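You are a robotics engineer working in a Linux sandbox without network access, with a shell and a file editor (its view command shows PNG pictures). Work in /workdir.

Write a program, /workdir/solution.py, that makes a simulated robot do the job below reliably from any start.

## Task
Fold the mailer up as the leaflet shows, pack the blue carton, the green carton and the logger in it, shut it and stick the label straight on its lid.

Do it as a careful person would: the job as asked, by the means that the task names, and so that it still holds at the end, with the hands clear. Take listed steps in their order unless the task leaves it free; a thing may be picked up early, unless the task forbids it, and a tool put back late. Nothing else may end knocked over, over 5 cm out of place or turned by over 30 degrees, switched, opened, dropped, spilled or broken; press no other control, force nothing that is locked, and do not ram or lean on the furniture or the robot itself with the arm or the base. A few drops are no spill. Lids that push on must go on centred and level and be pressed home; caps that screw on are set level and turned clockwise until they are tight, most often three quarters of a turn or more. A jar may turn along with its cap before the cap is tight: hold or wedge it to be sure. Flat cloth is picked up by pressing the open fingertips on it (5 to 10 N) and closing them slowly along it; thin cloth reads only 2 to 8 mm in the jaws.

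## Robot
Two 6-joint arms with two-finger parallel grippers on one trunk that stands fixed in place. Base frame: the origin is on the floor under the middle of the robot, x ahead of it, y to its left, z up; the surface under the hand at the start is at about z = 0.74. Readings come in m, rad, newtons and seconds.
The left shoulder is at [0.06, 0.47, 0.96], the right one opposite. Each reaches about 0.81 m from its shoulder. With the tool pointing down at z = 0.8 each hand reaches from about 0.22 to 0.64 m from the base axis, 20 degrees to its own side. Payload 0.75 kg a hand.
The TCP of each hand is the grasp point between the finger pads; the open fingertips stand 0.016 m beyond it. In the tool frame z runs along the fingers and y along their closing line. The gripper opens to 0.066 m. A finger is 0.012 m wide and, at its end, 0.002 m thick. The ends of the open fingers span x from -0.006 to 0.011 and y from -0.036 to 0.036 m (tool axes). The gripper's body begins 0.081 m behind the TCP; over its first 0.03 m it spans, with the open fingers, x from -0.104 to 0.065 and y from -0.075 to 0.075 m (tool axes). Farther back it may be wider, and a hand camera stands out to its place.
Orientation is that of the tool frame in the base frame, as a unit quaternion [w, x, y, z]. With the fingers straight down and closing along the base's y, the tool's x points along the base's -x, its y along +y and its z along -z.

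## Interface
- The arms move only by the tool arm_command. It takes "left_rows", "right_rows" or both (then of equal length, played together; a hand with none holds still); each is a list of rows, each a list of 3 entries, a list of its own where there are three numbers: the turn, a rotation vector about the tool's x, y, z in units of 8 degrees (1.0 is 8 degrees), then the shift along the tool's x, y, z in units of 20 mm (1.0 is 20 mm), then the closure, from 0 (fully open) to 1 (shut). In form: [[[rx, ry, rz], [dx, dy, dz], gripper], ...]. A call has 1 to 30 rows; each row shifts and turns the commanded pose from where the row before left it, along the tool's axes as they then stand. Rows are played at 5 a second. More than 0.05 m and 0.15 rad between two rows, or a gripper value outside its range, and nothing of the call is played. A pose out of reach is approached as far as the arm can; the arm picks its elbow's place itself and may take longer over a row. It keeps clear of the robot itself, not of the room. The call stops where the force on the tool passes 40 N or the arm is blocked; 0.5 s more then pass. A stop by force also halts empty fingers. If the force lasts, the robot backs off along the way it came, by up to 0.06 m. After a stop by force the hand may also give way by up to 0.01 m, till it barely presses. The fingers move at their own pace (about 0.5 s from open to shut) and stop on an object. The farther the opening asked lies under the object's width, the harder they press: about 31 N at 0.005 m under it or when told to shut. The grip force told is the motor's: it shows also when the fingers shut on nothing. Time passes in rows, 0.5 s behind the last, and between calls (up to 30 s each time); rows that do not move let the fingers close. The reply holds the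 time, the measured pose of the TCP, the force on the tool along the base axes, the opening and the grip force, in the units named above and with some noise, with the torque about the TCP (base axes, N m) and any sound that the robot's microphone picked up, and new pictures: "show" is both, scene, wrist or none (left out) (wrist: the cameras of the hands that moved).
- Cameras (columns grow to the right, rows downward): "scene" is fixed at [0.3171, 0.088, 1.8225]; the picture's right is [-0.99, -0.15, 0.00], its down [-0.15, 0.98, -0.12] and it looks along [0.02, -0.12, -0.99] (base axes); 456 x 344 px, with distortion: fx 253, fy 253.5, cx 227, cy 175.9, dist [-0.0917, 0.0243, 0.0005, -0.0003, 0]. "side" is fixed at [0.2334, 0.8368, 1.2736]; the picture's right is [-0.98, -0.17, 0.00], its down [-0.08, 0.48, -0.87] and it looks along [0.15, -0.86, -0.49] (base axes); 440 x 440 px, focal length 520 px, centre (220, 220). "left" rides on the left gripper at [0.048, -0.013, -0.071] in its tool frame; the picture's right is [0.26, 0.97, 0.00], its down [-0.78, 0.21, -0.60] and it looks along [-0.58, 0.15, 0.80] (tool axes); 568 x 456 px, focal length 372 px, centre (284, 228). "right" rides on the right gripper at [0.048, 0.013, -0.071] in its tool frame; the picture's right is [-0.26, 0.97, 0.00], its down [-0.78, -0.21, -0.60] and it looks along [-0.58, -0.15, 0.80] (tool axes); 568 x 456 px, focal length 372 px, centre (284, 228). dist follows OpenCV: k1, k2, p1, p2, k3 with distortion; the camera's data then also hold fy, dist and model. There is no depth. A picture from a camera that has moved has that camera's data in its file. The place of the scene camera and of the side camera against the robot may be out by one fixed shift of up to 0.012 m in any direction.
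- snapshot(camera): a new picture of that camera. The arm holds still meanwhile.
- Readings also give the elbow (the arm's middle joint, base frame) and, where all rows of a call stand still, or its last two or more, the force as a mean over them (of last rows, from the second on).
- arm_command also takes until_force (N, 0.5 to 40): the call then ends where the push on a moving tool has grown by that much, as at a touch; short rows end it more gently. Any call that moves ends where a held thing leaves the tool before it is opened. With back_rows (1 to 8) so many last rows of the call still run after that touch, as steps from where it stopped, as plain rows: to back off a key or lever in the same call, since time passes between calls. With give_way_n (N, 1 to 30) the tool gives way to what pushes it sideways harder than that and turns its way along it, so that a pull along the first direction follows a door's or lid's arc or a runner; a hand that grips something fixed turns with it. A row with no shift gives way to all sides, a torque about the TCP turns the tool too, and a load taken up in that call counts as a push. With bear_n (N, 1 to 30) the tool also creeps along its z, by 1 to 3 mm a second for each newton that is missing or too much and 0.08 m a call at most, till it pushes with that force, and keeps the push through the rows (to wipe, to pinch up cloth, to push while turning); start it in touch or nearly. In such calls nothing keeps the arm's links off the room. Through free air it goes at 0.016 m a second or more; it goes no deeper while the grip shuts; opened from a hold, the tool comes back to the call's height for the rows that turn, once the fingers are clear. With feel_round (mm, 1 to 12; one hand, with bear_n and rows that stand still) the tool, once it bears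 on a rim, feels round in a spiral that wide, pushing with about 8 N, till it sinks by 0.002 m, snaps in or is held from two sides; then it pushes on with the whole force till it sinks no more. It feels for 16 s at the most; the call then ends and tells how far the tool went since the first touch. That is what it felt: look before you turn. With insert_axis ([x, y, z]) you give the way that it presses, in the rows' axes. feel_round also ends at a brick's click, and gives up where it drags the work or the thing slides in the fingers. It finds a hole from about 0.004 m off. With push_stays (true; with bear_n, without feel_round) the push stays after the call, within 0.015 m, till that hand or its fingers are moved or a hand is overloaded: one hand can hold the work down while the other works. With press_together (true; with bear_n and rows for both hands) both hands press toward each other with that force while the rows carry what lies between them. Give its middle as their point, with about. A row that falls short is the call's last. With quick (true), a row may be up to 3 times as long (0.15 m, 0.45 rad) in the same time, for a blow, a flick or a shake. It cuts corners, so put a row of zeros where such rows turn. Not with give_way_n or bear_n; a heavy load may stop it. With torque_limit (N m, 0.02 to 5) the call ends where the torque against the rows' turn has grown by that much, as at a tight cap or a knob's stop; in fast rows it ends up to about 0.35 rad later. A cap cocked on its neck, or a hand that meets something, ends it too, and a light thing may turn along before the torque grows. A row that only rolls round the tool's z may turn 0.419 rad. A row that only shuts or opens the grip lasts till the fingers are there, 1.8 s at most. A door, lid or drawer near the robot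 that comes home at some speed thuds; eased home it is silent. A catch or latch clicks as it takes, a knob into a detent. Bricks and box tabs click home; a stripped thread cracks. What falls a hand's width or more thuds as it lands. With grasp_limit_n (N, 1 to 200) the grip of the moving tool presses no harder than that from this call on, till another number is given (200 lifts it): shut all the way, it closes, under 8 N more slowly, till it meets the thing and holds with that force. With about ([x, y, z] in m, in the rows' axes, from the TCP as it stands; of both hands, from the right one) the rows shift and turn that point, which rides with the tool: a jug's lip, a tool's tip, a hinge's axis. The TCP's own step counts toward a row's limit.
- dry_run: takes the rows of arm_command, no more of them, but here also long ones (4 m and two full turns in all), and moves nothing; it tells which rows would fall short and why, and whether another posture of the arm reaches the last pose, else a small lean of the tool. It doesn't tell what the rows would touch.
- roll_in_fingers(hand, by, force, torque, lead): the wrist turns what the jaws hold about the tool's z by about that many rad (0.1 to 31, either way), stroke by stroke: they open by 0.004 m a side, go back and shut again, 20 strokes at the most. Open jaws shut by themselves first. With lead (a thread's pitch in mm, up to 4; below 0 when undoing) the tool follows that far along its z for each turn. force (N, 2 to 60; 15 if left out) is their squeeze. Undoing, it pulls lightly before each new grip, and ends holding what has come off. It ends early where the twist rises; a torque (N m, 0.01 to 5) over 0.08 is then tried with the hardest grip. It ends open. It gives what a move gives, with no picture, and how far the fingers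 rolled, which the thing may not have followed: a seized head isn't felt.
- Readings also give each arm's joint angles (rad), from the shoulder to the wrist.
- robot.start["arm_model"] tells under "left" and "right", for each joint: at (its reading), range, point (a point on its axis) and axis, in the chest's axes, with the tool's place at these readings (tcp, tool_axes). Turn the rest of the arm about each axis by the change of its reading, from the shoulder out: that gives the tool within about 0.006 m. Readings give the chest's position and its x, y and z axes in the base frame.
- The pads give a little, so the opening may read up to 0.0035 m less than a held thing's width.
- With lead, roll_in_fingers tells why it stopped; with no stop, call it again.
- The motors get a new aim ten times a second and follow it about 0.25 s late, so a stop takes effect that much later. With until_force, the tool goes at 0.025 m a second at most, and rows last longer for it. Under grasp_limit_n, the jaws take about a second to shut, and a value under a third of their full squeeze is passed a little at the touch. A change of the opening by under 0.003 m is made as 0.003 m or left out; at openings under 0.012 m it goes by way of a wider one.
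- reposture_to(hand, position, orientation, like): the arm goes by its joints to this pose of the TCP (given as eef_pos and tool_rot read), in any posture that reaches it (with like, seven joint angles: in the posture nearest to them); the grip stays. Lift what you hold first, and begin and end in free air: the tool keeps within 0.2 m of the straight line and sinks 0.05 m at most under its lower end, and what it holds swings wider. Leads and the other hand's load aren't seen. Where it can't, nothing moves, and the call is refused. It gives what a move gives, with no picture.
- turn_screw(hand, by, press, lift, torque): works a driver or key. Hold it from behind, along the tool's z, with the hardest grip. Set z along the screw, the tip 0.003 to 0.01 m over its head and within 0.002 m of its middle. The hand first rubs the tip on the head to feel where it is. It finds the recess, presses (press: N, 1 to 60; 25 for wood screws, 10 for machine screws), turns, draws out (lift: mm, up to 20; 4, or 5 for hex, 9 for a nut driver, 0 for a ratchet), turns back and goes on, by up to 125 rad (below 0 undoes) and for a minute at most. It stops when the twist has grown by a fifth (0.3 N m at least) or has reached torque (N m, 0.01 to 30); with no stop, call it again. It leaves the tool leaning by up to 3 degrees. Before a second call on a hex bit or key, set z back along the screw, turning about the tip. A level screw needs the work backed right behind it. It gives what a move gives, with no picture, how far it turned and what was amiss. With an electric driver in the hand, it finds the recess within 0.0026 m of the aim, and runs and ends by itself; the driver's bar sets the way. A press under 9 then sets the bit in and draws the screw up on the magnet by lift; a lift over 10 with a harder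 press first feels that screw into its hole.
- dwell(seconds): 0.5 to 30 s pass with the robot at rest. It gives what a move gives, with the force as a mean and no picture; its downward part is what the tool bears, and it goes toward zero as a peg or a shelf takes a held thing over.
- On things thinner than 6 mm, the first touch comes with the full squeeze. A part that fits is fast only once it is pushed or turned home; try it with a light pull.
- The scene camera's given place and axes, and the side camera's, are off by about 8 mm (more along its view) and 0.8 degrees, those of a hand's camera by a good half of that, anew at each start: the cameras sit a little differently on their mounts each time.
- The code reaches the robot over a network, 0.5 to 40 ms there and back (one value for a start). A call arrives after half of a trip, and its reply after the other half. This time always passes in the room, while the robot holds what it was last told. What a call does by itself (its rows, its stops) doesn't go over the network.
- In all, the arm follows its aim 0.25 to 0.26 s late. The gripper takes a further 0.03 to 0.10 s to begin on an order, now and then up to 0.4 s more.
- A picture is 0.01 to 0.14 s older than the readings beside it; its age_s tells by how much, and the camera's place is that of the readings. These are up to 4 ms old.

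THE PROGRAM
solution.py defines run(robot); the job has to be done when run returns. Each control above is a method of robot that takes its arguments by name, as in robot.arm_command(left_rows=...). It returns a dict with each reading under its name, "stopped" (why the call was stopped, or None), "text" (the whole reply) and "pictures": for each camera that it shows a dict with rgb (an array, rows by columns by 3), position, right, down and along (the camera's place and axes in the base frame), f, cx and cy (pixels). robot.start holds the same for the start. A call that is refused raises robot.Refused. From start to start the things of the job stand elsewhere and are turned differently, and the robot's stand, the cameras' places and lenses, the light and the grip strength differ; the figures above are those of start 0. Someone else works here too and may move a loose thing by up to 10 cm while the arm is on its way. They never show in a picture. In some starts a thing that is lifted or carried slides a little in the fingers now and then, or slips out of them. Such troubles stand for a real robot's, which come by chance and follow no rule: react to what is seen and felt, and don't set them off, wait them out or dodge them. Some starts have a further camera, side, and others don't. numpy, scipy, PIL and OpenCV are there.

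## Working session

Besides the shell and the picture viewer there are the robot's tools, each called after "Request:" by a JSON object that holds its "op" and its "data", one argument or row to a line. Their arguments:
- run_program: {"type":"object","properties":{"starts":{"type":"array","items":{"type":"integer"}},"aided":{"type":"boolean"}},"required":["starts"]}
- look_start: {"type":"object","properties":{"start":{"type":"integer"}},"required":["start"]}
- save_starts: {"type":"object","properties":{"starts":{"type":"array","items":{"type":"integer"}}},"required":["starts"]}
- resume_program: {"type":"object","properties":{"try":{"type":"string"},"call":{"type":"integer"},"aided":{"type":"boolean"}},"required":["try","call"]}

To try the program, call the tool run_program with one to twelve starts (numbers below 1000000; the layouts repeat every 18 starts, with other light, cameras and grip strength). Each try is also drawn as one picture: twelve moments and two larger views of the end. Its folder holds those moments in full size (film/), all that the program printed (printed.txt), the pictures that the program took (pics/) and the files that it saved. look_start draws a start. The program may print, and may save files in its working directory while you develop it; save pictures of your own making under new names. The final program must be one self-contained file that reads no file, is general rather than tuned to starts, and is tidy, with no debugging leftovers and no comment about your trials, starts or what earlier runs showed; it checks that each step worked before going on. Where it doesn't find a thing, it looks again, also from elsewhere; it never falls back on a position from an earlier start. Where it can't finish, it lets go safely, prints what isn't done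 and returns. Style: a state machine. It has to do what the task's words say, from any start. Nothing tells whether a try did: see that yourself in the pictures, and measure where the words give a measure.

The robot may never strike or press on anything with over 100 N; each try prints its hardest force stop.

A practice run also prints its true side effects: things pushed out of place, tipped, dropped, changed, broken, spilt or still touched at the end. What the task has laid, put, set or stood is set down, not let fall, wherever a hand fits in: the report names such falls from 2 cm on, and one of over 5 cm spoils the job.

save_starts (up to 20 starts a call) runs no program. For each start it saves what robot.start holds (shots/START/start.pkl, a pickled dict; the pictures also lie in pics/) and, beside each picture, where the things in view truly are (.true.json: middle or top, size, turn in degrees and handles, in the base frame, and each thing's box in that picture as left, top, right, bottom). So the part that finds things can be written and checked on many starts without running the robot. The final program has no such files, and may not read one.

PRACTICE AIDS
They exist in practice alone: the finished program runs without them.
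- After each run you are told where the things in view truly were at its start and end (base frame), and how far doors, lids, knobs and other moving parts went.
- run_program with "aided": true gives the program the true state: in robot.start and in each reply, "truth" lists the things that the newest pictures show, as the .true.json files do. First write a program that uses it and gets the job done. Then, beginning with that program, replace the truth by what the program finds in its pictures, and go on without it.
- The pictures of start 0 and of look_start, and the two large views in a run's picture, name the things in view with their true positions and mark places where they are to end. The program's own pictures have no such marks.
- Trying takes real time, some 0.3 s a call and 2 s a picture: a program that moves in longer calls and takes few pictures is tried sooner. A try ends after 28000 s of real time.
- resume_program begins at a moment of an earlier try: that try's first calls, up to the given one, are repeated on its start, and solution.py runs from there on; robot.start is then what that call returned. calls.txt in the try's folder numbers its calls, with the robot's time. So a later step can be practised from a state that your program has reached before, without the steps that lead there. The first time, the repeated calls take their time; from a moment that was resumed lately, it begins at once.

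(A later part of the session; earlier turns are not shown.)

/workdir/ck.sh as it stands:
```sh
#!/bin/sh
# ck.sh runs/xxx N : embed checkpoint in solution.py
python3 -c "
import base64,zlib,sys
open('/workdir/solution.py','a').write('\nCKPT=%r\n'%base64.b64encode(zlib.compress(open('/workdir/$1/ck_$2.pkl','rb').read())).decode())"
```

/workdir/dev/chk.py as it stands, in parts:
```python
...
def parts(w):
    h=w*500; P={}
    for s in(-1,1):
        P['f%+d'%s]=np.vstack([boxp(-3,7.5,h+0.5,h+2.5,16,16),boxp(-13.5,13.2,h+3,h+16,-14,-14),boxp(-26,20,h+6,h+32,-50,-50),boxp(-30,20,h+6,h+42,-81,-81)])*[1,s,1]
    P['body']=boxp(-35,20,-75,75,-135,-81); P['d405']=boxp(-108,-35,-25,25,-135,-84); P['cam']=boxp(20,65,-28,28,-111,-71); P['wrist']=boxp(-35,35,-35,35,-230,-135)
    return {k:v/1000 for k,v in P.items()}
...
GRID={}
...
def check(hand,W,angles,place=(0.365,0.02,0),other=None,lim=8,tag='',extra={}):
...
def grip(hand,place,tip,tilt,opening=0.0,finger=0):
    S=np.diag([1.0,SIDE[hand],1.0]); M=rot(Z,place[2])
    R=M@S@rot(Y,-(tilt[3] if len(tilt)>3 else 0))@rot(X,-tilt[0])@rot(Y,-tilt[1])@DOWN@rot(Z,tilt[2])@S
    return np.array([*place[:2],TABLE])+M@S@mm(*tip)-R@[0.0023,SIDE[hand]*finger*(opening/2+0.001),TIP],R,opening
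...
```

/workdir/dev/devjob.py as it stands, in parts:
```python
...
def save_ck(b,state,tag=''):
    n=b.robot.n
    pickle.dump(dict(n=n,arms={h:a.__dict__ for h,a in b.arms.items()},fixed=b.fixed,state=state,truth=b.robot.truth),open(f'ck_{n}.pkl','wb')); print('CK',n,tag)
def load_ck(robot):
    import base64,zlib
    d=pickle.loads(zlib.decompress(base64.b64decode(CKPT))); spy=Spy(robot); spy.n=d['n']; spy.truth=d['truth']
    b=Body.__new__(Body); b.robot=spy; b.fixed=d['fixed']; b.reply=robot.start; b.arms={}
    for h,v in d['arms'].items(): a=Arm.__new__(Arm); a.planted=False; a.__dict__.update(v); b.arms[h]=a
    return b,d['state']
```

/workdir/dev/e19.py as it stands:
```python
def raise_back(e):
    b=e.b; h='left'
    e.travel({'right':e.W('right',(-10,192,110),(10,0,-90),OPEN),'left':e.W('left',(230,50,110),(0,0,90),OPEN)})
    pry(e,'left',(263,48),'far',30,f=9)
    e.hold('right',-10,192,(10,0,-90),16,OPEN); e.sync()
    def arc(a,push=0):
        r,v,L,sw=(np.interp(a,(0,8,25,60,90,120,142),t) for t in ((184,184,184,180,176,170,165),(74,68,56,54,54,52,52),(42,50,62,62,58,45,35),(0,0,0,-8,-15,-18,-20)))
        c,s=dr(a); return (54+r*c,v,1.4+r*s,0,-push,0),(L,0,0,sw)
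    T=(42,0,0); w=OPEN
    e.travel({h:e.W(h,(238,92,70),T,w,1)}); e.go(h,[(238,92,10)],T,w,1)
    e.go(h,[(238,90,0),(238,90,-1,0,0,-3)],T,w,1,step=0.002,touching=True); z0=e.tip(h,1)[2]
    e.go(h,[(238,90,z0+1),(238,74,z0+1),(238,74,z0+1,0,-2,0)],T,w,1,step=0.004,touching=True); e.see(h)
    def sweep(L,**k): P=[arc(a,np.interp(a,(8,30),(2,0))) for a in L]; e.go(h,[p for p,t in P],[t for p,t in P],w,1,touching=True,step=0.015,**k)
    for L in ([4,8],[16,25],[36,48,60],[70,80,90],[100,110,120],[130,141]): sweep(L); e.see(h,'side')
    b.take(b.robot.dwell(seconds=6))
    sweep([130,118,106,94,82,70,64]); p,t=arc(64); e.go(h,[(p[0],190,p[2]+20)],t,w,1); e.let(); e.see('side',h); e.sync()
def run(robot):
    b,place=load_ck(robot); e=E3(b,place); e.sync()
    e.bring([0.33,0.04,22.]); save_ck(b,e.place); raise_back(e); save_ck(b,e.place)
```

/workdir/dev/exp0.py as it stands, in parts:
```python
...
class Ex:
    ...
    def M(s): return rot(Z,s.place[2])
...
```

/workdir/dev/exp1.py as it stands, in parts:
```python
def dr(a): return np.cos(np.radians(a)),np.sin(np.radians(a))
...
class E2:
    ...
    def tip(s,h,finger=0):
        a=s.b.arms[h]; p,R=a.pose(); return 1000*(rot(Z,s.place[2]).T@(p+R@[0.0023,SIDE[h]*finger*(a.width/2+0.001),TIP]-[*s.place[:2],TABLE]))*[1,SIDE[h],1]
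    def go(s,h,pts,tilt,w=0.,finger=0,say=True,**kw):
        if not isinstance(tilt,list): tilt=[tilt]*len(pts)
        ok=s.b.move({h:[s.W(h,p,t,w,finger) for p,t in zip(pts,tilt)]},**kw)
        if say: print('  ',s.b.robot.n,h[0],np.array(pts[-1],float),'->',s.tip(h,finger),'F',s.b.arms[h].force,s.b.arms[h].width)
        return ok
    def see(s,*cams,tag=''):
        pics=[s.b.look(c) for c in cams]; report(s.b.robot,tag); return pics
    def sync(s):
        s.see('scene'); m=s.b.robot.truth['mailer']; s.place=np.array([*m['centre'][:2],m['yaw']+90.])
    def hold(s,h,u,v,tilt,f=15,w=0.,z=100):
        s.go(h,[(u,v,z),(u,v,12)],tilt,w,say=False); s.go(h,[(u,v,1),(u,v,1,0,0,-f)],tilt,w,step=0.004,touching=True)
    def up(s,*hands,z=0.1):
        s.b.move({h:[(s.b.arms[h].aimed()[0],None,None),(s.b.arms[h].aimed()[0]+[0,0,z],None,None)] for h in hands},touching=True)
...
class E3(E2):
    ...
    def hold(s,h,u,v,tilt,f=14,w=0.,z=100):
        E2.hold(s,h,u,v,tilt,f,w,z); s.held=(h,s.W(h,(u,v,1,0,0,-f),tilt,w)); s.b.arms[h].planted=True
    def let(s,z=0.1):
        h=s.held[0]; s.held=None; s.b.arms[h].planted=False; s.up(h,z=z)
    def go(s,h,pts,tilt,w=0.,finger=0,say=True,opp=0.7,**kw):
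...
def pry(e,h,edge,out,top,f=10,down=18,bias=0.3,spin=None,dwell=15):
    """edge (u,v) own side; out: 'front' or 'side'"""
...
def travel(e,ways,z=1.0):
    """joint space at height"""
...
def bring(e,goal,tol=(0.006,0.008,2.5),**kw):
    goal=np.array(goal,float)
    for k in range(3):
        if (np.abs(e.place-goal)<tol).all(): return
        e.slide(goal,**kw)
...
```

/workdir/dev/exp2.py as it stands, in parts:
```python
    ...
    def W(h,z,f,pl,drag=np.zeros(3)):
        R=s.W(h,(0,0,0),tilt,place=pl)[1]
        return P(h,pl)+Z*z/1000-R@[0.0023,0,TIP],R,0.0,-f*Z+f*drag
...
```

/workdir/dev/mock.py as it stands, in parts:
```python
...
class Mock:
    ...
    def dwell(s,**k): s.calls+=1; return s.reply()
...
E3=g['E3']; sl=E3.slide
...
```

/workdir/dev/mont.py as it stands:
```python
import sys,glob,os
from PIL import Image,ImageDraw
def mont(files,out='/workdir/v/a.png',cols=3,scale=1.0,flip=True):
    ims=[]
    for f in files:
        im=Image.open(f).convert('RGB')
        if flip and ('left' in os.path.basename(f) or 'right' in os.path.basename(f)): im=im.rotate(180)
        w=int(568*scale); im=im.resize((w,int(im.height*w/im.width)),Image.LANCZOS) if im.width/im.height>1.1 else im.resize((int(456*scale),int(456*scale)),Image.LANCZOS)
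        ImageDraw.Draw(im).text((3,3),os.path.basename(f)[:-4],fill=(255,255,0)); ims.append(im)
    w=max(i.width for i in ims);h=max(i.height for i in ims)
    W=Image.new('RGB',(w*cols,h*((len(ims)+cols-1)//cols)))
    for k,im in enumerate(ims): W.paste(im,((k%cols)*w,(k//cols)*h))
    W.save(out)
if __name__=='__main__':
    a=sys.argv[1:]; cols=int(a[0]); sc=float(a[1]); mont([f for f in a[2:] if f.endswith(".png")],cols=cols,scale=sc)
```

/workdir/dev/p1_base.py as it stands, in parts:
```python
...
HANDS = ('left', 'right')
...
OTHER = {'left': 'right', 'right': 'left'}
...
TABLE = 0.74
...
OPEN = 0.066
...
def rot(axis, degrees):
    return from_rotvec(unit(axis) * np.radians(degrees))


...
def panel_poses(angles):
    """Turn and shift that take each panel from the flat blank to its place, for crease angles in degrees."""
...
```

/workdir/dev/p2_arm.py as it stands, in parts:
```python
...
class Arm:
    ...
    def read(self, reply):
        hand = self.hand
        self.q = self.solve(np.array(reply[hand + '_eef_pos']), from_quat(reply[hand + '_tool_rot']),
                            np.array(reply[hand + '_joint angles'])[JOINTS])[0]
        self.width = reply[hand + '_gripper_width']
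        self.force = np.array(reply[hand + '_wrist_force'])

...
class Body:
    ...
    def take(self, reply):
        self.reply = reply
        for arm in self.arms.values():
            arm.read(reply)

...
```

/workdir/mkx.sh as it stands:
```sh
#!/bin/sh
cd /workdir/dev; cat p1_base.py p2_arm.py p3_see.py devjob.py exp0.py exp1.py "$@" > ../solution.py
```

Request:
{"op": "resume_program", "data": {
  "try": "038_start17",
  "call": 81,
  "aided": true
}}

```text
start 17: the program ran to its end; ended at 144 s after 25 calls; force stops 0; side effects: none; picture: runs/039_start17/film.png
truly, at the start (base frame, m): mailer middle [0.34, 0.048, 0.741], turned -90.0 degrees; blue carton middle [0.439, 0.474, 0.763], turned -26.0 degrees; mailer inside top [0.344, 0.048, 0.743], turned -90.0 degrees; green carton middle [0.406, 0.407, 0.758], turned -26.0 degrees; logger middle [0.374, 0.342, 0.757], turned -26.0 degrees; label middle [0.359, -0.316, 0.815], turned -83.0 degrees; mailer front wall middle [0.258, 0.048, 0.741], turned to -0.0 degrees (shut 90.0, open 0.0); mailer right front ear middle [0.26, -0.068, 0.741], turned to -0.0 degrees (shut 90.0, open 0.0); mailer right outer wall middle [0.34, -0.075, 0.741], turned to -0.0 degrees (shut 90.0, open 0.0); mailer right wall top middle [0.34, -0.106, 0.741], turned to 0.0 degrees (shut 90.0, open 0.0); mailer back wall middle [0.421, 0.049, 0.741], turned to -0.0 degrees (shut 90.0, open 0.0); mailer right inner wall middle [0.34, -0.136, 0.741], turned to 0.0 degrees (shut 90.0, open 0.0); mailer right back ear middle [0.42, -0.067, 0.741], turned to 0.0 degrees (shut 90.0, open 0.0); mailer left front ear middle [0.259, 0.164, 0.741], turned to -0.0 degrees (shut 90.0, open 0.0); mailer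 left outer wall middle [0.339, 0.172, 0.741], turned to -0.0 degrees (shut 90.0, open 0.0); mailer left wall top middle [0.339, 0.203, 0.741], turned to 0.0 degrees (shut 90.0, open 0.0)
truly, at the end (base frame, m): mailer middle [0.323, 0.034, 0.742], turned -68.0 degrees; blue carton middle [0.439, 0.474, 0.763], turned -26.0 degrees; mailer inside top [0.327, 0.035, 0.743], turned -68.0 degrees; green carton middle [0.406, 0.407, 0.758], turned -26.0 degrees; logger middle [0.374, 0.342, 0.757], turned -26.0 degrees; label middle [0.359, -0.316, 0.815], turned -83.0 degrees; mailer tuck flap middle [0.543, 0.123, 0.747], turned to 12.8 degrees (shut 90.0, open 0.0); mailer right inner wall middle [0.393, -0.137, 0.742], turned to -0.0 degrees (shut 90.0, open 0.0); mailer right wall top middle [0.381, -0.109, 0.742], turned to 0.7 degrees (shut 90.0, open 0.0); mailer lid middle [0.473, 0.094, 0.742], turned to 0.0 degrees (shut 90.0, open 0.0); mailer left lid wing middle [0.434, 0.192, 0.742], turned to 0.4 degrees (shut 90.0, open 0.0); mailer right front ear middle [0.311, -0.097, 0.767], turned to 0.0 degrees (shut 90.0, open 0.0); mailer right outer wall middle [0.37, -0.081, 0.742], turned to 0.0 degrees (shut 90.0, open 0.0); mailer right back ear middle [0.441, -0.044, 0.742], turned to 0.0 degrees (shut 90.0, open 0.0); label feeder middle [0.397, -0.311, 0.777], turned -83.0 degrees; mailer back wall middle [0.399, 0.064, 0.742], turned to -0.1 degrees (shut 90.0, open 0.0)
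truly, parts that move: mailer front wall turns from 90 (shut) to 0 (open) degrees: -0 at the start, -0 to 76.6 on the way, 76.6 at the end; mailer right front ear turns from 90 (shut) to 0 (open) degrees: -0 at the start, -0 to -0 on the way, 0 at the end; mailer right outer wall turns from 90 (shut) to 0 (open) degrees: -0 at the start, -0.1 to 0.1 on the way, 0 at the end; mailer right wall top turns from 90 (shut) to 0 (open) degrees: 0 at the start, 0 to 0.9 on the way, 0.7 at the end; mailer back wall turns from 90 (shut) to 0 (open) degrees: -0 at the start, -0.1 to -0 on the way, -0.1 at the end; mailer right inner wall turns from 90 (shut) to 0 (open) degrees: 0 at the start, 0 to 0 on the way, -0 at the end; mailer right back ear turns from 90 (shut) to 0 (open) degrees: 0 at the start, 0 to 0 on the way, 0 at the end; mailer left front ear turns from 90 (shut) to 0 (open) degrees: -0 at the start, -0 to -0 on the way, 0 at the end
[82]  Ltop=1 Rtop=1 | [0.332, 0.041, 0.742] 22.0 tilt 0
   86 down in [198.6  42.3   0.4] out [265.8  42.9  -2.7] F [ 2.4 -1.7 28.9] M0.65 w65.3 0.0 [ 523. 1031.  900.  111. 1269. -636.]
   87 shut in [200.8  42.4   0.4] out [265.4  42.9  -2.5] F [-1.4  1.7 25. ] M0.19 w62.7 8.8 [ 522. 1032.  899.  110. 1268. -639.]
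[88]  Rtop=1 | [0.334, 0.041, 0.742] 21.0 tilt 0
   89 1 in [200.6  42.4   0.4] out [265.1  42.9  -1.6] F [13.1 -5.9 12.3] M-0.56 w62.5 9.3 [ 524. 1017.  927.  104. 1242. -633.]
[90]  Rtop=1 tuck=1 | [0.334, 0.041, 0.742] 21.0 tilt 0
   91 2 in [200.6  42.3   0.7] out [265.1  42.7  -0.3] F [14.2 -7.6 10.2] M-0.52 w62.5 9.1 [ 529. 1003.  952.   92. 1218. -626.]
[92]  Rtop=1 tuck=2 | [0.334, 0.041, 0.742] 22.0 tilt 0
   93 4 in [200.6  42.6   0.8] out [265.   43.2   1.9] F [12.2 -5.8 12.1] M-0.56 w62.4 8.4 [ 538.  981.  993.   64. 1178. -605.]
[94]  Rtop=1 tuck=5 | [0.333, 0.041, 0.742] 22.0 tilt 0
   95 7 in [200.3  42.8   0.4] out [264.3  43.4   4.9] F [13.  -7.6 12. ] M-0.56 w62.2 9.8 [ 556.  951. 1049.   13. 1124. -563.]
[96]  Rtop=1 tuck=9 | [0.333, 0.041, 0.742] 22.0 tilt 0
   97 11 in [199.8  43.5   0.6] out [263.1  44.4   9.2] F [12.6 -6.2 11.8] M-0.67 w61.9 8.9 [ 579.  920. 1110.  -57. 1068. -499.]
[98]  Rtop=1 tuck=14 | [0.333, 0.041, 0.742] 22.0 tilt 0
   99 15.0 in [200.   43.5   0.5] out [262.1  44.3  13.6] F [11.6 -7.4 10.9] M-0.65 w61.5 9.4 [ 604.  892. 1170. -138. 1009. -429.]
[100]  Rtop=1 tuck=19 | [0.333, 0.041, 0.742] 22.0 tilt 0
   101 30 in [203.8  45.    1.5] out [254.6  45.4  27.2] F [ 7.3 -4.5  8.7] M-0.38 w55.0 1.6 [ 695.  827. 1346. -501.  867.  -88.]
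[102]  Rtop=1 tuck=35 | [0.332, 0.04, 0.742] 22.0 tilt 0
[105]  Rtop=1 tuck=13 | [0.323, 0.034, 0.742] 22.0 tilt 0
[106]  Rtop=1 tuck=13 | [0.323, 0.034, 0.742] 22.0 tilt 0
CK 106
```

```bash
cd /workdir && python3 - <<'EOF'
s=open('dev/e19.py').read()
s=s.replace("""    e.travel({'right':e.W('right',(-10,192,110),(10,0,-90),OPEN),'left':e.W('left',(230,50,110),(0,0,90),OPEN)})
    pry(e,'left',(263,48),'far',30,f=9)
""","").replace("e.bring([0.33,0.04,22.]); save_ck(b,e.place); ","")
open('dev/e21.py','w').write(s)
EOF
./mkx.sh exp2.py e21.py && ./ck.sh runs/039_start17 106 && python3 dev/mock.py
```

```text
mock ok 34 calls 126 rows
```

Request:
{"op": "resume_program", "data": {
  "try": "039_start17",
  "call": 106,
  "aided": true
}}

```text
start 17: the program ran to its end; ended at 184 s after 34 calls; force stops 0; side effects: none; picture: runs/040_start17/film.png
truly, at the start (base frame, m): mailer middle [0.34, 0.048, 0.741], turned -90.0 degrees; blue carton middle [0.439, 0.474, 0.763], turned -26.0 degrees; mailer inside top [0.344, 0.048, 0.743], turned -90.0 degrees; green carton middle [0.406, 0.407, 0.758], turned -26.0 degrees; logger middle [0.374, 0.342, 0.757], turned -26.0 degrees; label middle [0.359, -0.316, 0.815], turned -83.0 degrees; mailer front wall middle [0.258, 0.048, 0.741], turned to -0.0 degrees (shut 90.0, open 0.0); mailer right front ear middle [0.26, -0.068, 0.741], turned to -0.0 degrees (shut 90.0, open 0.0); mailer right outer wall middle [0.34, -0.075, 0.741], turned to -0.0 degrees (shut 90.0, open 0.0); mailer right wall top middle [0.34, -0.106, 0.741], turned to 0.0 degrees (shut 90.0, open 0.0); mailer back wall middle [0.421, 0.049, 0.741], turned to -0.0 degrees (shut 90.0, open 0.0); mailer right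 inner wall middle [0.34, -0.136, 0.741], turned to 0.0 degrees (shut 90.0, open 0.0); mailer right back ear middle [0.42, -0.067, 0.741], turned to 0.0 degrees (shut 90.0, open 0.0); mailer left front ear middle [0.259, 0.164, 0.741], turned to -0.0 degrees (shut 90.0, open 0.0); mailer left outer wall middle [0.339, 0.172, 0.741], turned to -0.0 degrees (shut 90.0, open 0.0); mailer left wall top middle [0.339, 0.203, 0.741], turned to 0.0 degrees (shut 90.0, open 0.0)
truly, at the end (base frame, m): mailer middle [0.307, 0.029, 0.741], turned -65.0 degrees; blue carton middle [0.439, 0.474, 0.763], turned -26.0 degrees; mailer inside top [0.311, 0.031, 0.743], turned -65.0 degrees; green carton middle [0.406, 0.407, 0.758], turned -26.0 degrees; logger middle [0.374, 0.342, 0.757], turned -26.0 degrees; label middle [0.359, -0.316, 0.815], turned -83.0 degrees; mailer right inner wall middle [0.385, -0.139, 0.742], turned to 0.1 degrees (shut 90.0, open 0.0); mailer right lid wing middle [0.413, -0.037, 0.849], turned to -4.7 degrees (shut 90.0, open 0.0); mailer right wall top middle [0.372, -0.111, 0.742], turned to 0.1 degrees (shut 90.0, open 0.0); mailer right front ear middle [0.301, -0.102, 0.767], turned to 0.0 degrees (shut 90.0, open 0.0); mailer right back ear middle [0.409, -0.052, 0.767], turned to -1.4 degrees (shut 90.0, open 0.0); mailer right outer wall middle [0.359, -0.083, 0.742], turned to 0.0 degrees (shut 90.0, open 0.0); mailer left lid wing middle [0.323, 0.152, 0.849], turned to 1.4 degrees (shut 90.0, open 0.0); label feeder middle [0.397, -0.311, 0.777], turned -83.0 degrees; mailer tuck flap middle [0.368, 0.057, 0.924], turned to 12.8 degrees (shut 90.0, open 0.0); mailer lid middle [0.368, 0.057, 0.848], turned to 4.4 degrees (shut 90.0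, open 0.0)
truly, parts that move: mailer front wall turns from 90 (shut) to 0 (open) degrees: -0 at the start, -0 to 76.2 on the way, 76.2 at the end; mailer right front ear turns from 90 (shut) to 0 (open) degrees: -0 at the start, -0 to -0 on the way, 0 at the end; mailer right outer wall turns from 90 (shut) to 0 (open) degrees: -0 at the start, -0.1 to 2.5 on the way, 0 at the end; mailer right wall top turns from 90 (shut) to 0 (open) degrees: 0 at the start, 0 to 7.2 on the way, 0.1 at the end; mailer back wall turns from 90 (shut) to 0 (open) degrees: -0 at the start, -0.1 to 115 on the way, 115 at the end; mailer right inner wall turns from 90 (shut) to 0 (open) degrees: 0 at the start, 0 to 7.3 on the way, 0.1 at the end; mailer right back ear turns from 90 (shut) to 0 (open) degrees: 0 at the start, -8.4 to 1.1 on the way, -1.4 at the end; mailer left front ear turns from 90 (shut) to 0 (open) degrees: -0 at the start, -0 to 0.1 on the way, 0.1 at the end
[107]  Rtop=1 tuck=13 | [0.323, 0.034, 0.742] 22.0 tilt 0
   109 r [-10. 192.   1.   0.   0. -16.] -> [-10.1 191.6   1.4] F [ 4.1  4.1 20.2] w65.7
[110]  tuck=13 | [0.323, 0.034, 0.742] 22.0 tilt 0
   112 l [238.  92.  10.] -> [237.3  92.    9.7] F [-7.3  2.2  3.9] w66.0 | H [-10.1 191.8   1.4] [ 3.4  3.5 22.2]
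   113 l [238.  90.  -1.   0.   0.  -3.] -> [238.5  90.5  -1. ] F [-0.3  2.1 10.9] w65.5 | H [-10.1 191.8   1.3] [ 4.6  3.5 20.7]
   114 l [238.  74.   0.   0.  -2.   0.] -> [239.7  73.9   1.7] F [-2.9  2.6 -2.4] w66.0 | H [-10.3 191.9   1.3] [ 1.3 -0.7 21.3]
[115]  tuck=13 | [0.325, 0.034, 0.742] 22.0 tilt 0
   116 l [236.2  68.   27.    0.   -2.    0. ] -> [238.6  67.8  27.9] F [ 9.5 -2.2 -7.1] w66.0 | H [-10.4 192.    1.3] [ 2.8 -0.2 21.6]
[118]  lid=2 Rbear=1 Rinner=2 Router=2 Rtop=2 tuck=13 | [0.325, 0.033, 0.754] 21.0 tilt 6
   119 l [220.8  56.   79.2   0.   -0.5   0. ] -> [223.4  58.1  78.5] F [ 8.8 -2.3 -6.7] w66.0 | H [-10.5 192.    1.2] [ 2.   1.5 21.8]
[121]  lid=3 Rbear=1 Rinner=7 Router=2 Rtop=7 tuck=13 | [0.327, 0.028, 0.784] 22.0 tilt 17
   122 l [144.   54.  157.3   0.   -0.    0. ] -> [155.9  59.8 157.4] F [ 9.9  0.2 -4.4] w66.0 | H [-12.1 190.8   1.3] [ 0.9  0.3 25.1]
[124]  lid=12 Rbear=1 Rinner=6 Router=2 Rtop=7 tuck=13 | [0.304, 0.023, 0.78] 28.0 tilt 15
   125 l [ 54.   54.  177.4   0.   -0.    0. ] -> [ 60.2  53.8 181.8] F [ 5.2 -1.4 -1.5] w66.0 | H [-12.  191.1   1.2] [ 0.2  0.3 25.4]
[127]  Lbear=-1 Lwing=3 lid=10 Rinner=6 Router=2 Rtop=6 tuck=13 | [0.305, 0.024, 0.777] 28.0 tilt 14
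   128 l [-31.   52.  148.6   0.   -0.    0. ] -> [-22.7  50.5 149. ] F [-2.7  6.6  2.6] w65.8 | H [-12.  191.1   1.2] [ 2.4  1.  24.8]
[130]  Lbear=-2 Lwing=2 lid=8 Rbear=-2 Rinner=4 Rwing=-22 Router=2 Rtop=6 tuck=13 | [0.304, 0.025, 0.774] 28.0 tilt 13
   131 l [-74.4  52.  105.4   0.   -0.    0. ] -> [-65.7  49.4 105.2] F [-2.3  8.3  3.9] w65.8 | H [-12.  191.1   1.2] [ 0.8  1.5 25.6]
[133]  front=76 Lwing=1 lid=16 Rbear=-6 Rinner=4 Router=2 Rtop=6 tuck=13 | [0.304, 0.025, 0.772] 28.0 tilt 12
   135 l [132.7  54.  162.7   0.   -0.    0. ] -> [133.1  54.1 161.7] F [-5.6  2.3  1.3] w66.0 | H [-12.1 191.2   1.2] [ 1.6  0.3 25.8]
   136 l [132.7 190.  182.7] -> [131.4 189.9 180.8] F [ 7.4 -2.5 -3.1] w66.0 | H [-12.1 191.2   1.2] [ 1.3  0.9 25.2]
[139]  back=115 front=76 Lbear=-2 Lwing=1 lid=4 Rbear=-1 Rwing=-5 tuck=13 | [0.307, 0.029, 0.741] 25.0 tilt 0
[140]  Lwing=1 lid=4 Rbear=-1 Rwing=-5 tuck=13 | [0.307, 0.029, 0.741] 25.0 tilt 0
CK 140
```

```bash
cd /workdir && python3 dev/mont.py 4 0.75 runs/040_start17/pics/*side.png runs/040_start17/pics/*left.png | tail -3; ls runs/040_start17/pics/*.png
```

```text
runs/040_start17/pics/135_scene.png
runs/040_start17/pics/136_scene.png
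runs/040_start17/pics/139_scene.png
runs/040_start17/pics/145_left.png
runs/040_start17/pics/147_left.png
runs/040_start17/pics/148_side.png
runs/040_start17/pics/150_left.png
runs/040_start17/pics/151_side.png
runs/040_start17/pics/154_left.png
runs/040_start17/pics/155_side.png
runs/040_start17/pics/157_left.png
runs/040_start17/pics/158_side.png
runs/040_start17/pics/160_left.png
runs/040_start17/pics/161_side.png
runs/040_start17/pics/163_left.png
runs/040_start17/pics/164_side.png
runs/040_start17/pics/170_side.png
runs/040_start17/pics/171_left.png
runs/040_start17/pics/172_scene.png
```

View /workdir/v/a.png

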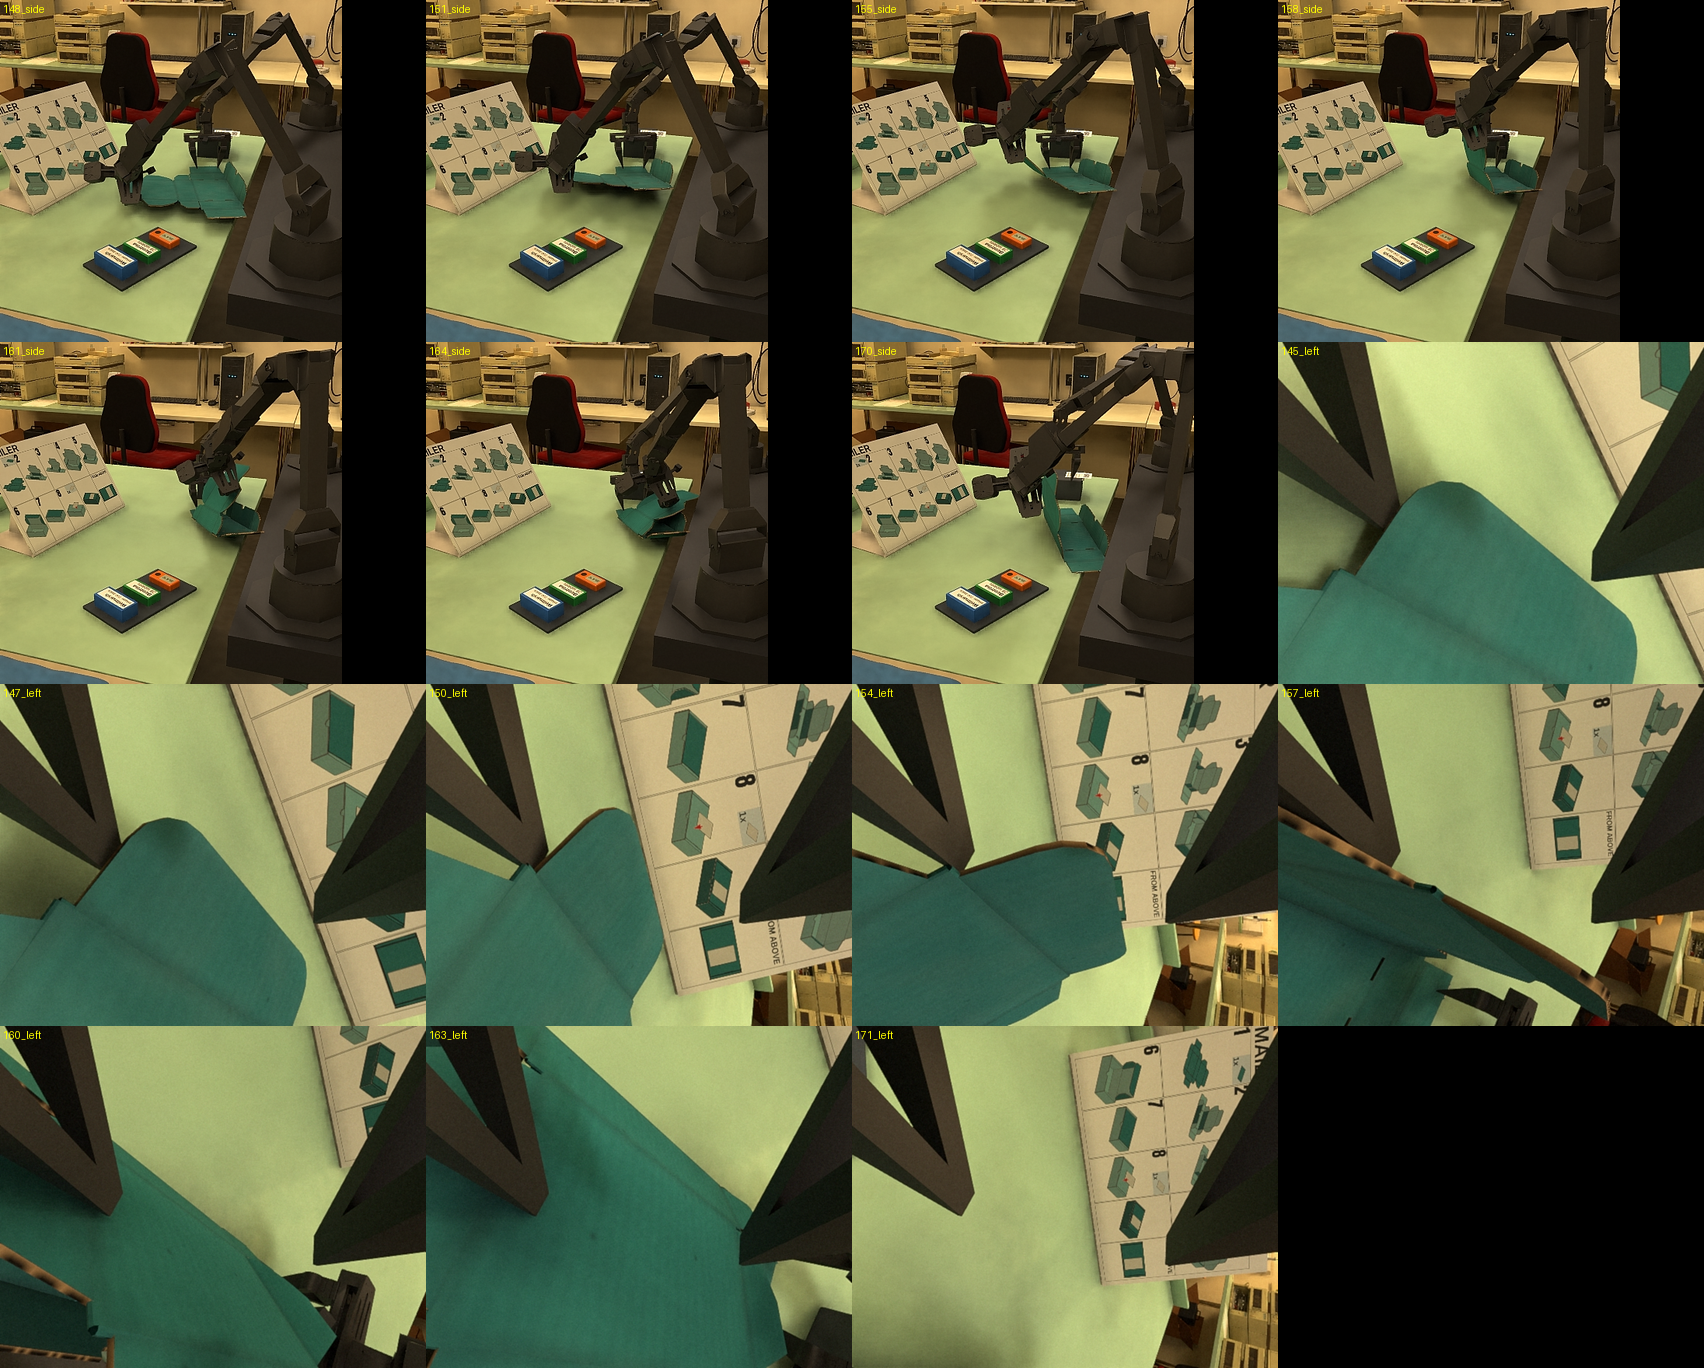

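```bash
cd /workdir && cat > dev/e21.py <<'EOF'
def raise_back(e):
    b=e.b; h='left'; w=OPEN
    def arc(a,push=0,r=None):
        r0,v,L,sw=(np.interp(a,(0,8,25,60,90,120,142),t) for t in ((184,184,184,182,176,170,165),(74,66,54,52,52,52,52),(42,50,62,62,58,45,35),(0,0,0,-8,-15,-18,-20)))
        c,s=dr(a); r=r or r0; return (54+r*c,v,1.4+r*s,0,-push,0),(L,0,0,sw)
    def sweep(L,**k): P=[arc(a,np.interp(a,(8,30),(2,0))) for a in L]; e.go(h,[p for p,t in P],[t for p,t in P],w,1,touching=True,step=0.015,**k)
    T=(42,0,0)
    e.travel({'right':e.W('right',(-5,30,110),(15,0,-90),0.03),h:e.W(h,(238,92,90),T,w,1)})
    e.hold('right',-5,30,(15,0,-90),16,0.03); e.sync()
    e.go(h,[(238,92,10)],T,w,1)
    e.go(h,[(238,90,0),(238,90,-1,0,0,-3)],T,w,1,step=0.002,touching=True); z0=e.tip(h,1)[2]
    e.go(h,[(238,90,z0+1),(238,74,z0+1),(238,74,z0+1,0,-2,0)],T,w,1,step=0.004,touching=True); e.see(h)
    for L in ([4,8],[16,25,36,48,60],[70,78]): sweep(L); e.see(h,'side')
    b.take(b.robot.dwell(seconds=4))
    sweep([66,54,42,30]); e.let(); e.see(h,'side')
    e.travel({'right':e.W('right',(-10,185,110),(10,0,-90),OPEN)}); e.hold('right',-10,185,(10,0,-90),16,OPEN); e.sync()
    for L in ([40,50,60],[70,80,90],[100,110,120],[130,141]): sweep(L); e.see(h,'side')
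    b.take(b.robot.dwell(seconds=6))
    sweep([130,118,106,94,82,70,64]); p,t=arc(64); e.go(h,[(p[0],190,p[2]+20)],t,w,1); e.let(); e.see('side',h); e.sync()
def run(robot):
    b,place=load_ck(robot); e=E3(b,place); e.sync()
    raise_back(e); save_ck(b,e.place)
EOF
./mkx.sh exp2.py e21.py && ./ck.sh runs/039_start17 106 && python3 dev/mock.py
```

```text
mock ok 46 calls 186 rows
```

Request:
{"op": "resume_program", "data": {
  "try": "039_start17",
  "call": 106,
  "aided": true
}}

```text
start 17: the program ran to its end; ended at 204 s after 46 calls; force stops 0; side effects: none; picture: runs/041_start17/film.png
truly, at the start (base frame, m): mailer middle [0.34, 0.048, 0.741], turned -90.0 degrees; blue carton middle [0.439, 0.474, 0.763], turned -26.0 degrees; mailer inside top [0.344, 0.048, 0.743], turned -90.0 degrees; green carton middle [0.406, 0.407, 0.758], turned -26.0 degrees; logger middle [0.374, 0.342, 0.757], turned -26.0 degrees; label middle [0.359, -0.316, 0.815], turned -83.0 degrees; mailer front wall middle [0.258, 0.048, 0.741], turned to -0.0 degrees (shut 90.0, open 0.0); mailer right front ear middle [0.26, -0.068, 0.741], turned to -0.0 degrees (shut 90.0, open 0.0); mailer right outer wall middle [0.34, -0.075, 0.741], turned to -0.0 degrees (shut 90.0, open 0.0); mailer right wall top middle [0.34, -0.106, 0.741], turned to 0.0 degrees (shut 90.0, open 0.0); mailer back wall middle [0.421, 0.049, 0.741], turned to -0.0 degrees (shut 90.0, open 0.0); mailer right inner wall middle [0.34, -0.136, 0.741], turned to 0.0 degrees (shut 90.0, open 0.0); mailer right back ear middle [0.42, -0.067, 0.741], turned to 0.0 degrees (shut 90.0, open 0.0); mailer left front ear middle [0.259, 0.164, 0.741], turned to -0.0 degrees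 (shut 90.0, open 0.0); mailer left outer wall middle [0.339, 0.172, 0.741], turned to -0.0 degrees (shut 90.0, open 0.0); mailer left wall top middle [0.339, 0.203, 0.741], turned to 0.0 degrees (shut 90.0, open 0.0)
truly, at the end (base frame, m): mailer middle [0.329, 0.033, 0.742], turned -71.0 degrees; blue carton middle [0.439, 0.474, 0.763], turned -26.0 degrees; mailer inside top [0.333, 0.034, 0.743], turned -71.0 degrees; green carton middle [0.406, 0.407, 0.758], turned -26.0 degrees; logger middle [0.374, 0.342, 0.757], turned -26.0 degrees; label middle [0.359, -0.316, 0.815], turned -83.0 degrees; mailer right inner wall middle [0.389, -0.142, 0.741], turned to 0.3 degrees (shut 90.0, open 0.0); mailer right lid wing middle [0.436, -0.041, 0.847], turned to 0.4 degrees (shut 90.0, open 0.0); mailer right wall top middle [0.379, -0.114, 0.742], turned to -0.3 degrees (shut 90.0, open 0.0); mailer right front ear middle [0.309, -0.096, 0.767], turned to 0.0 degrees (shut 90.0, open 0.0); mailer right back ear middle [0.424, -0.058, 0.767], turned to -0.8 degrees (shut 90.0, open 0.0); mailer right outer wall middle [0.369, -0.084, 0.742], turned to 0.0 degrees (shut 90.0, open 0.0); mailer left lid wing middle [0.369, 0.157, 0.847], turned to 0.4 degrees (shut 90.0, open 0.0); label feeder middle [0.397, -0.311, 0.777], turned -83.0 degrees; mailer tuck flap middle [0.412, 0.061, 0.921], turned to 14.8 degrees (shut 90.0, open 0.0); mailer lid middle [0.403, 0.058, 0.846], turned to 1.3 degrees (shut 90.0, open 0.0)
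truly, parts that move: mailer front wall turns from 90 (shut) to 0 (open) degrees: -0 at the start, -0 to 76.2 on the way, 76.2 at the end; mailer right front ear turns from 90 (shut) to 0 (open) degrees: -0 at the start, -0 to -0 on the way, 0 at the end; mailer right outer wall turns from 90 (shut) to 0 (open) degrees: -0 at the start, -0 to 2.5 on the way, 0 at the end; mailer right wall top turns from 90 (shut) to 0 (open) degrees: 0 at the start, -0.4 to 0.7 on the way, -0.3 at the end; mailer back wall turns from 90 (shut) to 0 (open) degrees: -0 at the start, -0.1 to 76.8 on the way, 76.8 at the end; mailer right inner wall turns from 90 (shut) to 0 (open) degrees: 0 at the start, 0 to 0.6 on the way, 0.3 at the end; mailer right back ear turns from 90 (shut) to 0 (open) degrees: 0 at the start, -0.8 to 0 on the way, -0.8 at the end; mailer left front ear turns from 90 (shut) to 0 (open) degrees: -0 at the start, -0 to -0 on the way, 0 at the end
.5  89.7  -0.9] F [0.1 1.3 9.3] w65.5 | H [-5.6 28.9  3.1] [ 2.7  5.5 22.4]
   114 l [238.   74.    0.1   0.   -2.    0. ] -> [239.6  73.8   1.5] F [-4.   3.6 -1.9] w66.0 | H [-5.5 28.9  3.2] [ 1.2 -0.4 24.1]
[115]  back=1 front=76 Rtop=1 tuck=13 | [0.323, 0.033, 0.741] 22.0 tilt 0
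   116 l [236.2  66.   27.    0.   -2.    0. ] -> [238.8  68.2  24.6] F [ 9.2 -1.  -7.4] w66.0 | H [-5.5 29.2  3.1] [-0.7 -2.  24.3]
[118]  back=6 front=76 lid=5 Rtop=1 tuck=13 | [0.324, 0.033, 0.741] 22.0 tilt 0
   119 l [145.  52. 159.   0.  -0.   0.] -> [151.5  58.5 152.2] F [ 8.9  0.1 -7.2] w66.0 | H [-4.  31.8  3. ] [-1.1 -3.1 23.3]
[121]  back=54 front=76 lid=11 Rtop=1 tuck=13 | [0.328, 0.032, 0.741] 19.0 tilt 0
   122 l [ 91.1  52.  175.9   0.   -0.    0. ] -> [ 97.9  54.8 173.6] F [10.8 -4.2 -6.2] w66.0 | H [-3.5 32.7  3.2] [-0.9 -1.4 25.2]
[124]  back=73 front=76 lid=11 Rtop=1 tuck=16 | [0.329, 0.032, 0.741] 18.0 tilt 0
   126 l [213.1  53.7  93.3   0.   -0.    0. ] -> [212.5  53.2  92.7] F [-6.7  0.8  2.8] w66.0 | H [-3.5 32.7  3.2] [-1.1 -1.8 25.2]
[129]  back=36 front=76 lid=1 Rtop=1 tuck=15 | [0.329, 0.032, 0.741] 19.0 tilt 0
   132 r [-10. 185.   1.   0.   0. -16.] -> [-10.3 185.7   1.3] F [-1.4 -1.9 22.3] w65.8
[133]  lid=1 tuck=15 | [0.329, 0.032, 0.742] 19.0 tilt 0
   134 l [145.  52. 159.   0.  -0.   0.] -> [146.8  52.8 158.3] F [ 8.9 -3.  -3.9] w66.0 | H [ -5.7 182.1   1.3] [-1.8 -1.2 21.5]
[136]  lid=4 Rinner=1 Router=2 tuck=15 | [0.329, 0.032, 0.748] 19.0 tilt 3
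   137 l [ 54.   52.  177.4   0.   -0.    0. ] -> [ 58.4  53.4 177.7] F [ 8.5 -2.4 -2.1] w66.0 | H [ -5.7 182.2   1.2] [-2.5 -1.7 22.7]
[139]  lid=8 Router=2 Rtop=1 tuck=15 | [0.329, 0.032, 0.748] 19.0 tilt 4
   140 l [-31.   52.  148.6   0.   -0.    0. ] -> [-29.   52.2 149.5] F [-3.4  5.2  1.9] w65.8 | H [ -5.7 182.2   1.3] [-1.6 -1.2 22.4]
[142]  lid=8 tuck=15 | [0.329, 0.032, 0.741] 19.0 tilt 0
   143 l [-74.4  52.  105.4   0.   -0.    0. ] -> [-73.8  51.8 105.1] F [-4.4  6.1  2. ] w65.8 | H [ -5.6 182.1   1.2] [-1.3 -0.9 23.1]
[145]  front=76 lid=9 tuck=15 | [0.329, 0.032, 0.741] 19.0 tilt 0
   147 l [133.4  52.  164.3   0.   -0.    0. ] -> [132.   51.5 163. ] F [-5.9  3.3  1.8] w66.0 | H [ -5.6 182.1   1.2] [-0.9 -0.8 23.7]
   148 l [133.4 190.  184.3] -> [133.  188.9 183.1] F [ 7.5 -2.2 -3. ] w66.0 | H [ -5.6 182.1   1.2] [-1.1 -1.  23.7]
[151]  back=77 front=76 lid=1 Rbear=-1 tuck=15 | [0.329, 0.033, 0.742] 19.0 tilt 0
[152]  lid=1 Rbear=-1 tuck=15 | [0.329, 0.033, 0.742] 19.0 tilt 0
CK 152
```

```bash
cd /workdir
cat > dev/t20.py <<'EOF'
exec(open('/workdir/dev/chk.py').read())
def contact(W,angles,name,place,lo,hi,panel=None):
    """first angle, coming down from hi, at which the panel touches the hand"""
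    p,R,w=W[:3]; M=rot(Z,place[2]); o=np.array([*place[:2],TABLE]); pl,Rl=M.T@(p-o),M.T@R
    hulls={k:ConvexHull(V).equations for k,V in parts(w).items()}
    for a in np.arange(hi,lo,-1.):
        Rp,t=panel_poses({**angles,name:a})[panel or name]; P=GRID[panel or name]@Rp.T+t; L=(P-pl)@Rl
        if min((L@E[:,:3].T+E[:,3]).max(1).min() for E in hulls.values())<0.0002: return a
    return lo
if __name__=='__main__':
  pl=(0.345,0.02,0); A={'front':77,'back':77,'tuck':15}
  def ear(s,phi,th=77):
    c,sn=dr(th); r,rho=18,np.interp(phi,(0,90,150),(38,38,34))
    n=np.array([-s*sn,0,c]); H=np.array([s*(54+r*c),92.4,1.4+r*sn]); cp,sp=dr(phi)
    d=cp*Y+sp*n; out=sp*Y-cp*n
    tilt=(40,np.interp(phi,(0,90,150),(-12,10,28) if s>0 else (12,0,-5)),90)
    return H+rho*d+out*6,tilt
  for h in HANDS:
    H=grip(OTHER[h],pl,(-3,25,3),(0,20,0),OPEN); check(OTHER[h],H,A,pl,lim=15,tag='hold')
    for s,nm in((-1,'front ear'),(1,'back ear')):
      B={**A,h+' front ear':80} if s>0 else A
      for phi in(-25,0,30,60,90,120,140,150):
        p,t=ear(s,phi); W=grip(h,pl,p,t); a=contact(W,B,h+' '+nm,pl,phi-25,phi+35)
        check(h,W,{**B,h+' '+nm:max(a,0)},pl,H,tag=f'{phi} -> {a} {p}',lim=12)
EOF
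python3 dev/t20.py
```

```text
hold r reach 0.510  q [-0.4  0.9  1.4] low 63  floor:-1[f-1 z15 @-6,-60] lid:12[d405 z-73 @184,-60]
-25 -> -9.0 [-79.  124.3  14.1] l reach 0.254 MISS 29 q [ 2.6  0.5 -3.1] low 35 plate -21 Lfear:5[f+1 z-7 @-100,127]
0 -> 10.0 [-63.9 130.4  17.6] l reach 0.259 MISS 18 q [ 2.5  0.5 -3.1] low 38 plate -8 Lfear:-0[f+1 z-4 @-94,136] Louter:10[f+1 z26 @-55,135]
30 -> 36.0 [-44.6 128.3  22. ] l reach 0.283  q [ 2.1  0.5 -2.8] low 45 plate 16 Lfear:0[f+1 z-2 @-92,140] Louter:12[f-1 z27 @-52,132]
60 -> 60.0 [-28.9 116.6  25.7] l reach 0.312  q [ 1.8  0.5 -2.5] low 50  Lfear:0[f+1 z7 @-83,137]
90 -> 88.0 [-21.   98.4  27.5] l reach 0.341  q [ 1.5  0.5 -2.3] low 54  Lfear:-0[f+1 z14 @-77,134]
120 -> 119.0 [-24.7  79.6  26.6] l reach 0.358  q [ 1.4  0.5 -2.2] low 52  Lfear:0[f-1 z15 @-77,128] HAND:19[d405 z-65 @-20,50]
140 -> 138.0 [-31.9  69.7  25. ] l reach 0.364  q [ 1.4  0.6 -2.1] low 50  Lfear:-0[f-1 z15 @-77,128] HAND:10[d405 z-74 @-20,50]
150 -> 148.0 [-36.4  66.   23.9] l reach 0.366  q [ 1.4  0.6 -2.1] low 48  front:11[f-1 z-22 @-108,92] Lfear:0[f-1 z15 @-77,128] HAND:7[d405 z-77 @-20,50]
-25 -> -9.0 [ 79.  124.3  14.1] l reach 0.453  q [ 1.   0.9 -1.9] low 35  Lbear:5[f-1 z-7 @100,127] Lwing:5[d405 z-79 @191,129]
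0 -> 10.0 [ 63.9 130.4  17.6] l reach 0.437  q [ 1.   0.9 -1.9] low 38  Lbear:-0[f-1 z-4 @94,136] Lwing:8[d405 z-76 @191,129] Louter:10[f-1 z26 @55,135]
30 -> 36.0 [ 44.6 128.3  22. ] l reach 0.395  q [ 1.2  0.7 -2.1] low 46  Lbear:-0[f-1 z-3 @91,141] Lwing:10[d405 z-74 @191,129] Louter:12[f+1 z28 @53,132]
60 -> 61.0 [ 28.9 116.6  25.7] l reach 0.363  q [ 1.4  0.5 -2.3] low 51  Lbear:0[f-1 z2 @86,142]
90 -> 88.0 [21.  98.4 27.5] l reach 0.346  q [ 1.8  0.4 -2.5] low 49  Lbear:-0[f-1 z15 @75,134] Lwing:7[body z-74 @190,130]
120 -> 117.0 [24.7 79.6 26.6] l reach 0.342 MISS 7 q [ 2.5  0.3 -3.1] low 42  Lbear:-0[f-1 z16 @75,131] Lfear:6[f-1 z-26 @-90,142] HAND:8[d405 z-76 @-35,50]
140 -> 136.0 [31.9 69.7 25. ] l reach 0.344 MISS 86 q [ 2.9  0.3 -3.1] low 36  Lbear:-0[f+1 z14 @78,128] Lfear:-1[f-1 z-39 @-90,142] HAND:-4[d405 z-88 @-31,50]
150 -> 146.0 [36.4 66.  23.9] l reach 0.347 MISS 104 q [ 3.1  0.4 -3.1] low 32  Lbear:0[f+1 z15 @78,128] Lfear:-4[f-1 z-45 @-90,142] HAND:-9[d405 z-93 @-28,50]
hold l reach 0.474  q [ 2.7 -0.8 -1.7] low 63  floor:-1[f+1 z15 @-6,60] lid:12[d405 z-73 @184,-9]
-25 -> -9.0 [-79.  124.3  14.1] r reach 0.275 MISS 112 q [-3.1  0.5  3.1] low 35 plate -21 Rfear:5[f-1 z-7 @-100,-127]
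0 -> 10.0 [-63.9 130.4  17.6] r reach 0.275 MISS 125 q [-3.1  0.4  3.1] low 38 plate -8 Rfear:-0[f-1 z-4 @-94,-136] Router:10[f-1 z26 @-55,-135]
30 -> 36.0 [-44.6 128.3  22. ] r reach 0.285 MISS 158 q [-3.1  0.4  3.1] low 45 plate 16 Rfear:0[f-1 z-2 @-92,-140]
60 -> 60.0 [-28.9 116.6  25.7] r reach 0.304 MISS 182 q [-3.1  0.3  3.1] low 50  Rfear:-0[f-1 z13 @-77,-133]
90 -> 88.0 [-21.   98.4  27.5] r reach 0.326 MISS 196 q [-3.1  0.2  3.1] low 54  Rfear:-0[f+1 z14 @-77,-130]
120 -> 118.0 [-24.7  79.6  26.6] r reach 0.342 MISS 194 q [-3.1  0.1  3.1] low 52  Rfear:0[f+1 z15 @-77,-130] HAND:19[d405 z-65 @-20,-50]
140 -> 137.0 [-31.9  69.7  25. ] r reach 0.349 MISS 192 q [-3.1  0.1  3.1] low 50  Rfear:-0[f+1 z12 @-80,-127] HAND:10[d405 z-74 @-20,-50]
150 -> 147.0 [-36.4  66.   23.9] r reach 0.352 MISS 191 q [-3.1  0.1  3.1] low 48  front:11[f+1 z-22 @-108,-92] Rfear:-0[f+1 z12 @-80,-127] HAND:7[d405 z-77 @-20,-50]
-25 -> -9.0 [ 79.  124.3  14.1] r reach 0.472  q [-2.2 -0.9  1.3] low 35  Rbear:5[f+1 z-7 @100,-127] Rwing:5[d405 z-79 @191,-129]
0 -> 10.0 [ 63.9 130.4  17.6] r reach 0.455  q [-2.1 -0.9  1.3] low 38  Rbear:-0[f+1 z-4 @94,-136] Rwing:8[d405 z-76 @191,-129] Router:10[f+1 z26 @55,-135]
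30 -> 36.0 [ 44.6 128.3  22. ] r reach 0.415  q [-2.  -0.7  1.2] low 46  Rbear:-0[f+1 z-3 @91,-141] Rwing:10[d405 z-74 @191,-129]
60 -> 61.0 [ 28.9 116.6  25.7] r reach 0.386  q [-1.7 -0.5  1. ] low 51  Rbear:0[f+1 z5 @84,-139]
90 -> 89.0 [21.  98.4 27.5] r reach 0.373  q [-1.4 -0.3  0.7] low 49  Rbear:-0[f+1 z16 @75,-133] Rwing:7[body z-74 @190,-130]
120 -> 117.0 [24.7 79.6 26.6] r reach 0.371  q [-0.6 -0.2  0.1] low 42  Rbear:0[f-1 z14 @78,-130] Rfear:6[f+1 z-26 @-90,-142] HAND:8[d405 z-76 @-35,-50]
140 -> 136.0 [31.9 69.7 25. ] r reach 0.375  q [-0.1 -0.3 -0.4] low 36  Rbear:0[f-1 z16 @75,-127] Rfear:-1[f+1 z-39 @-90,-142] HAND:-4[d405 z-88 @-31,-50]
150 -> 145.0 [36.4 66.  23.9] r reach 0.378  q [ 0.2 -0.3 -0.6] low 32  Rbear:-0[f-1 z16 @75,-127] Rfear:-4[f+1 z-45 @-90,-142] HAND:-9[d405 z-93 @-28,-50]
```

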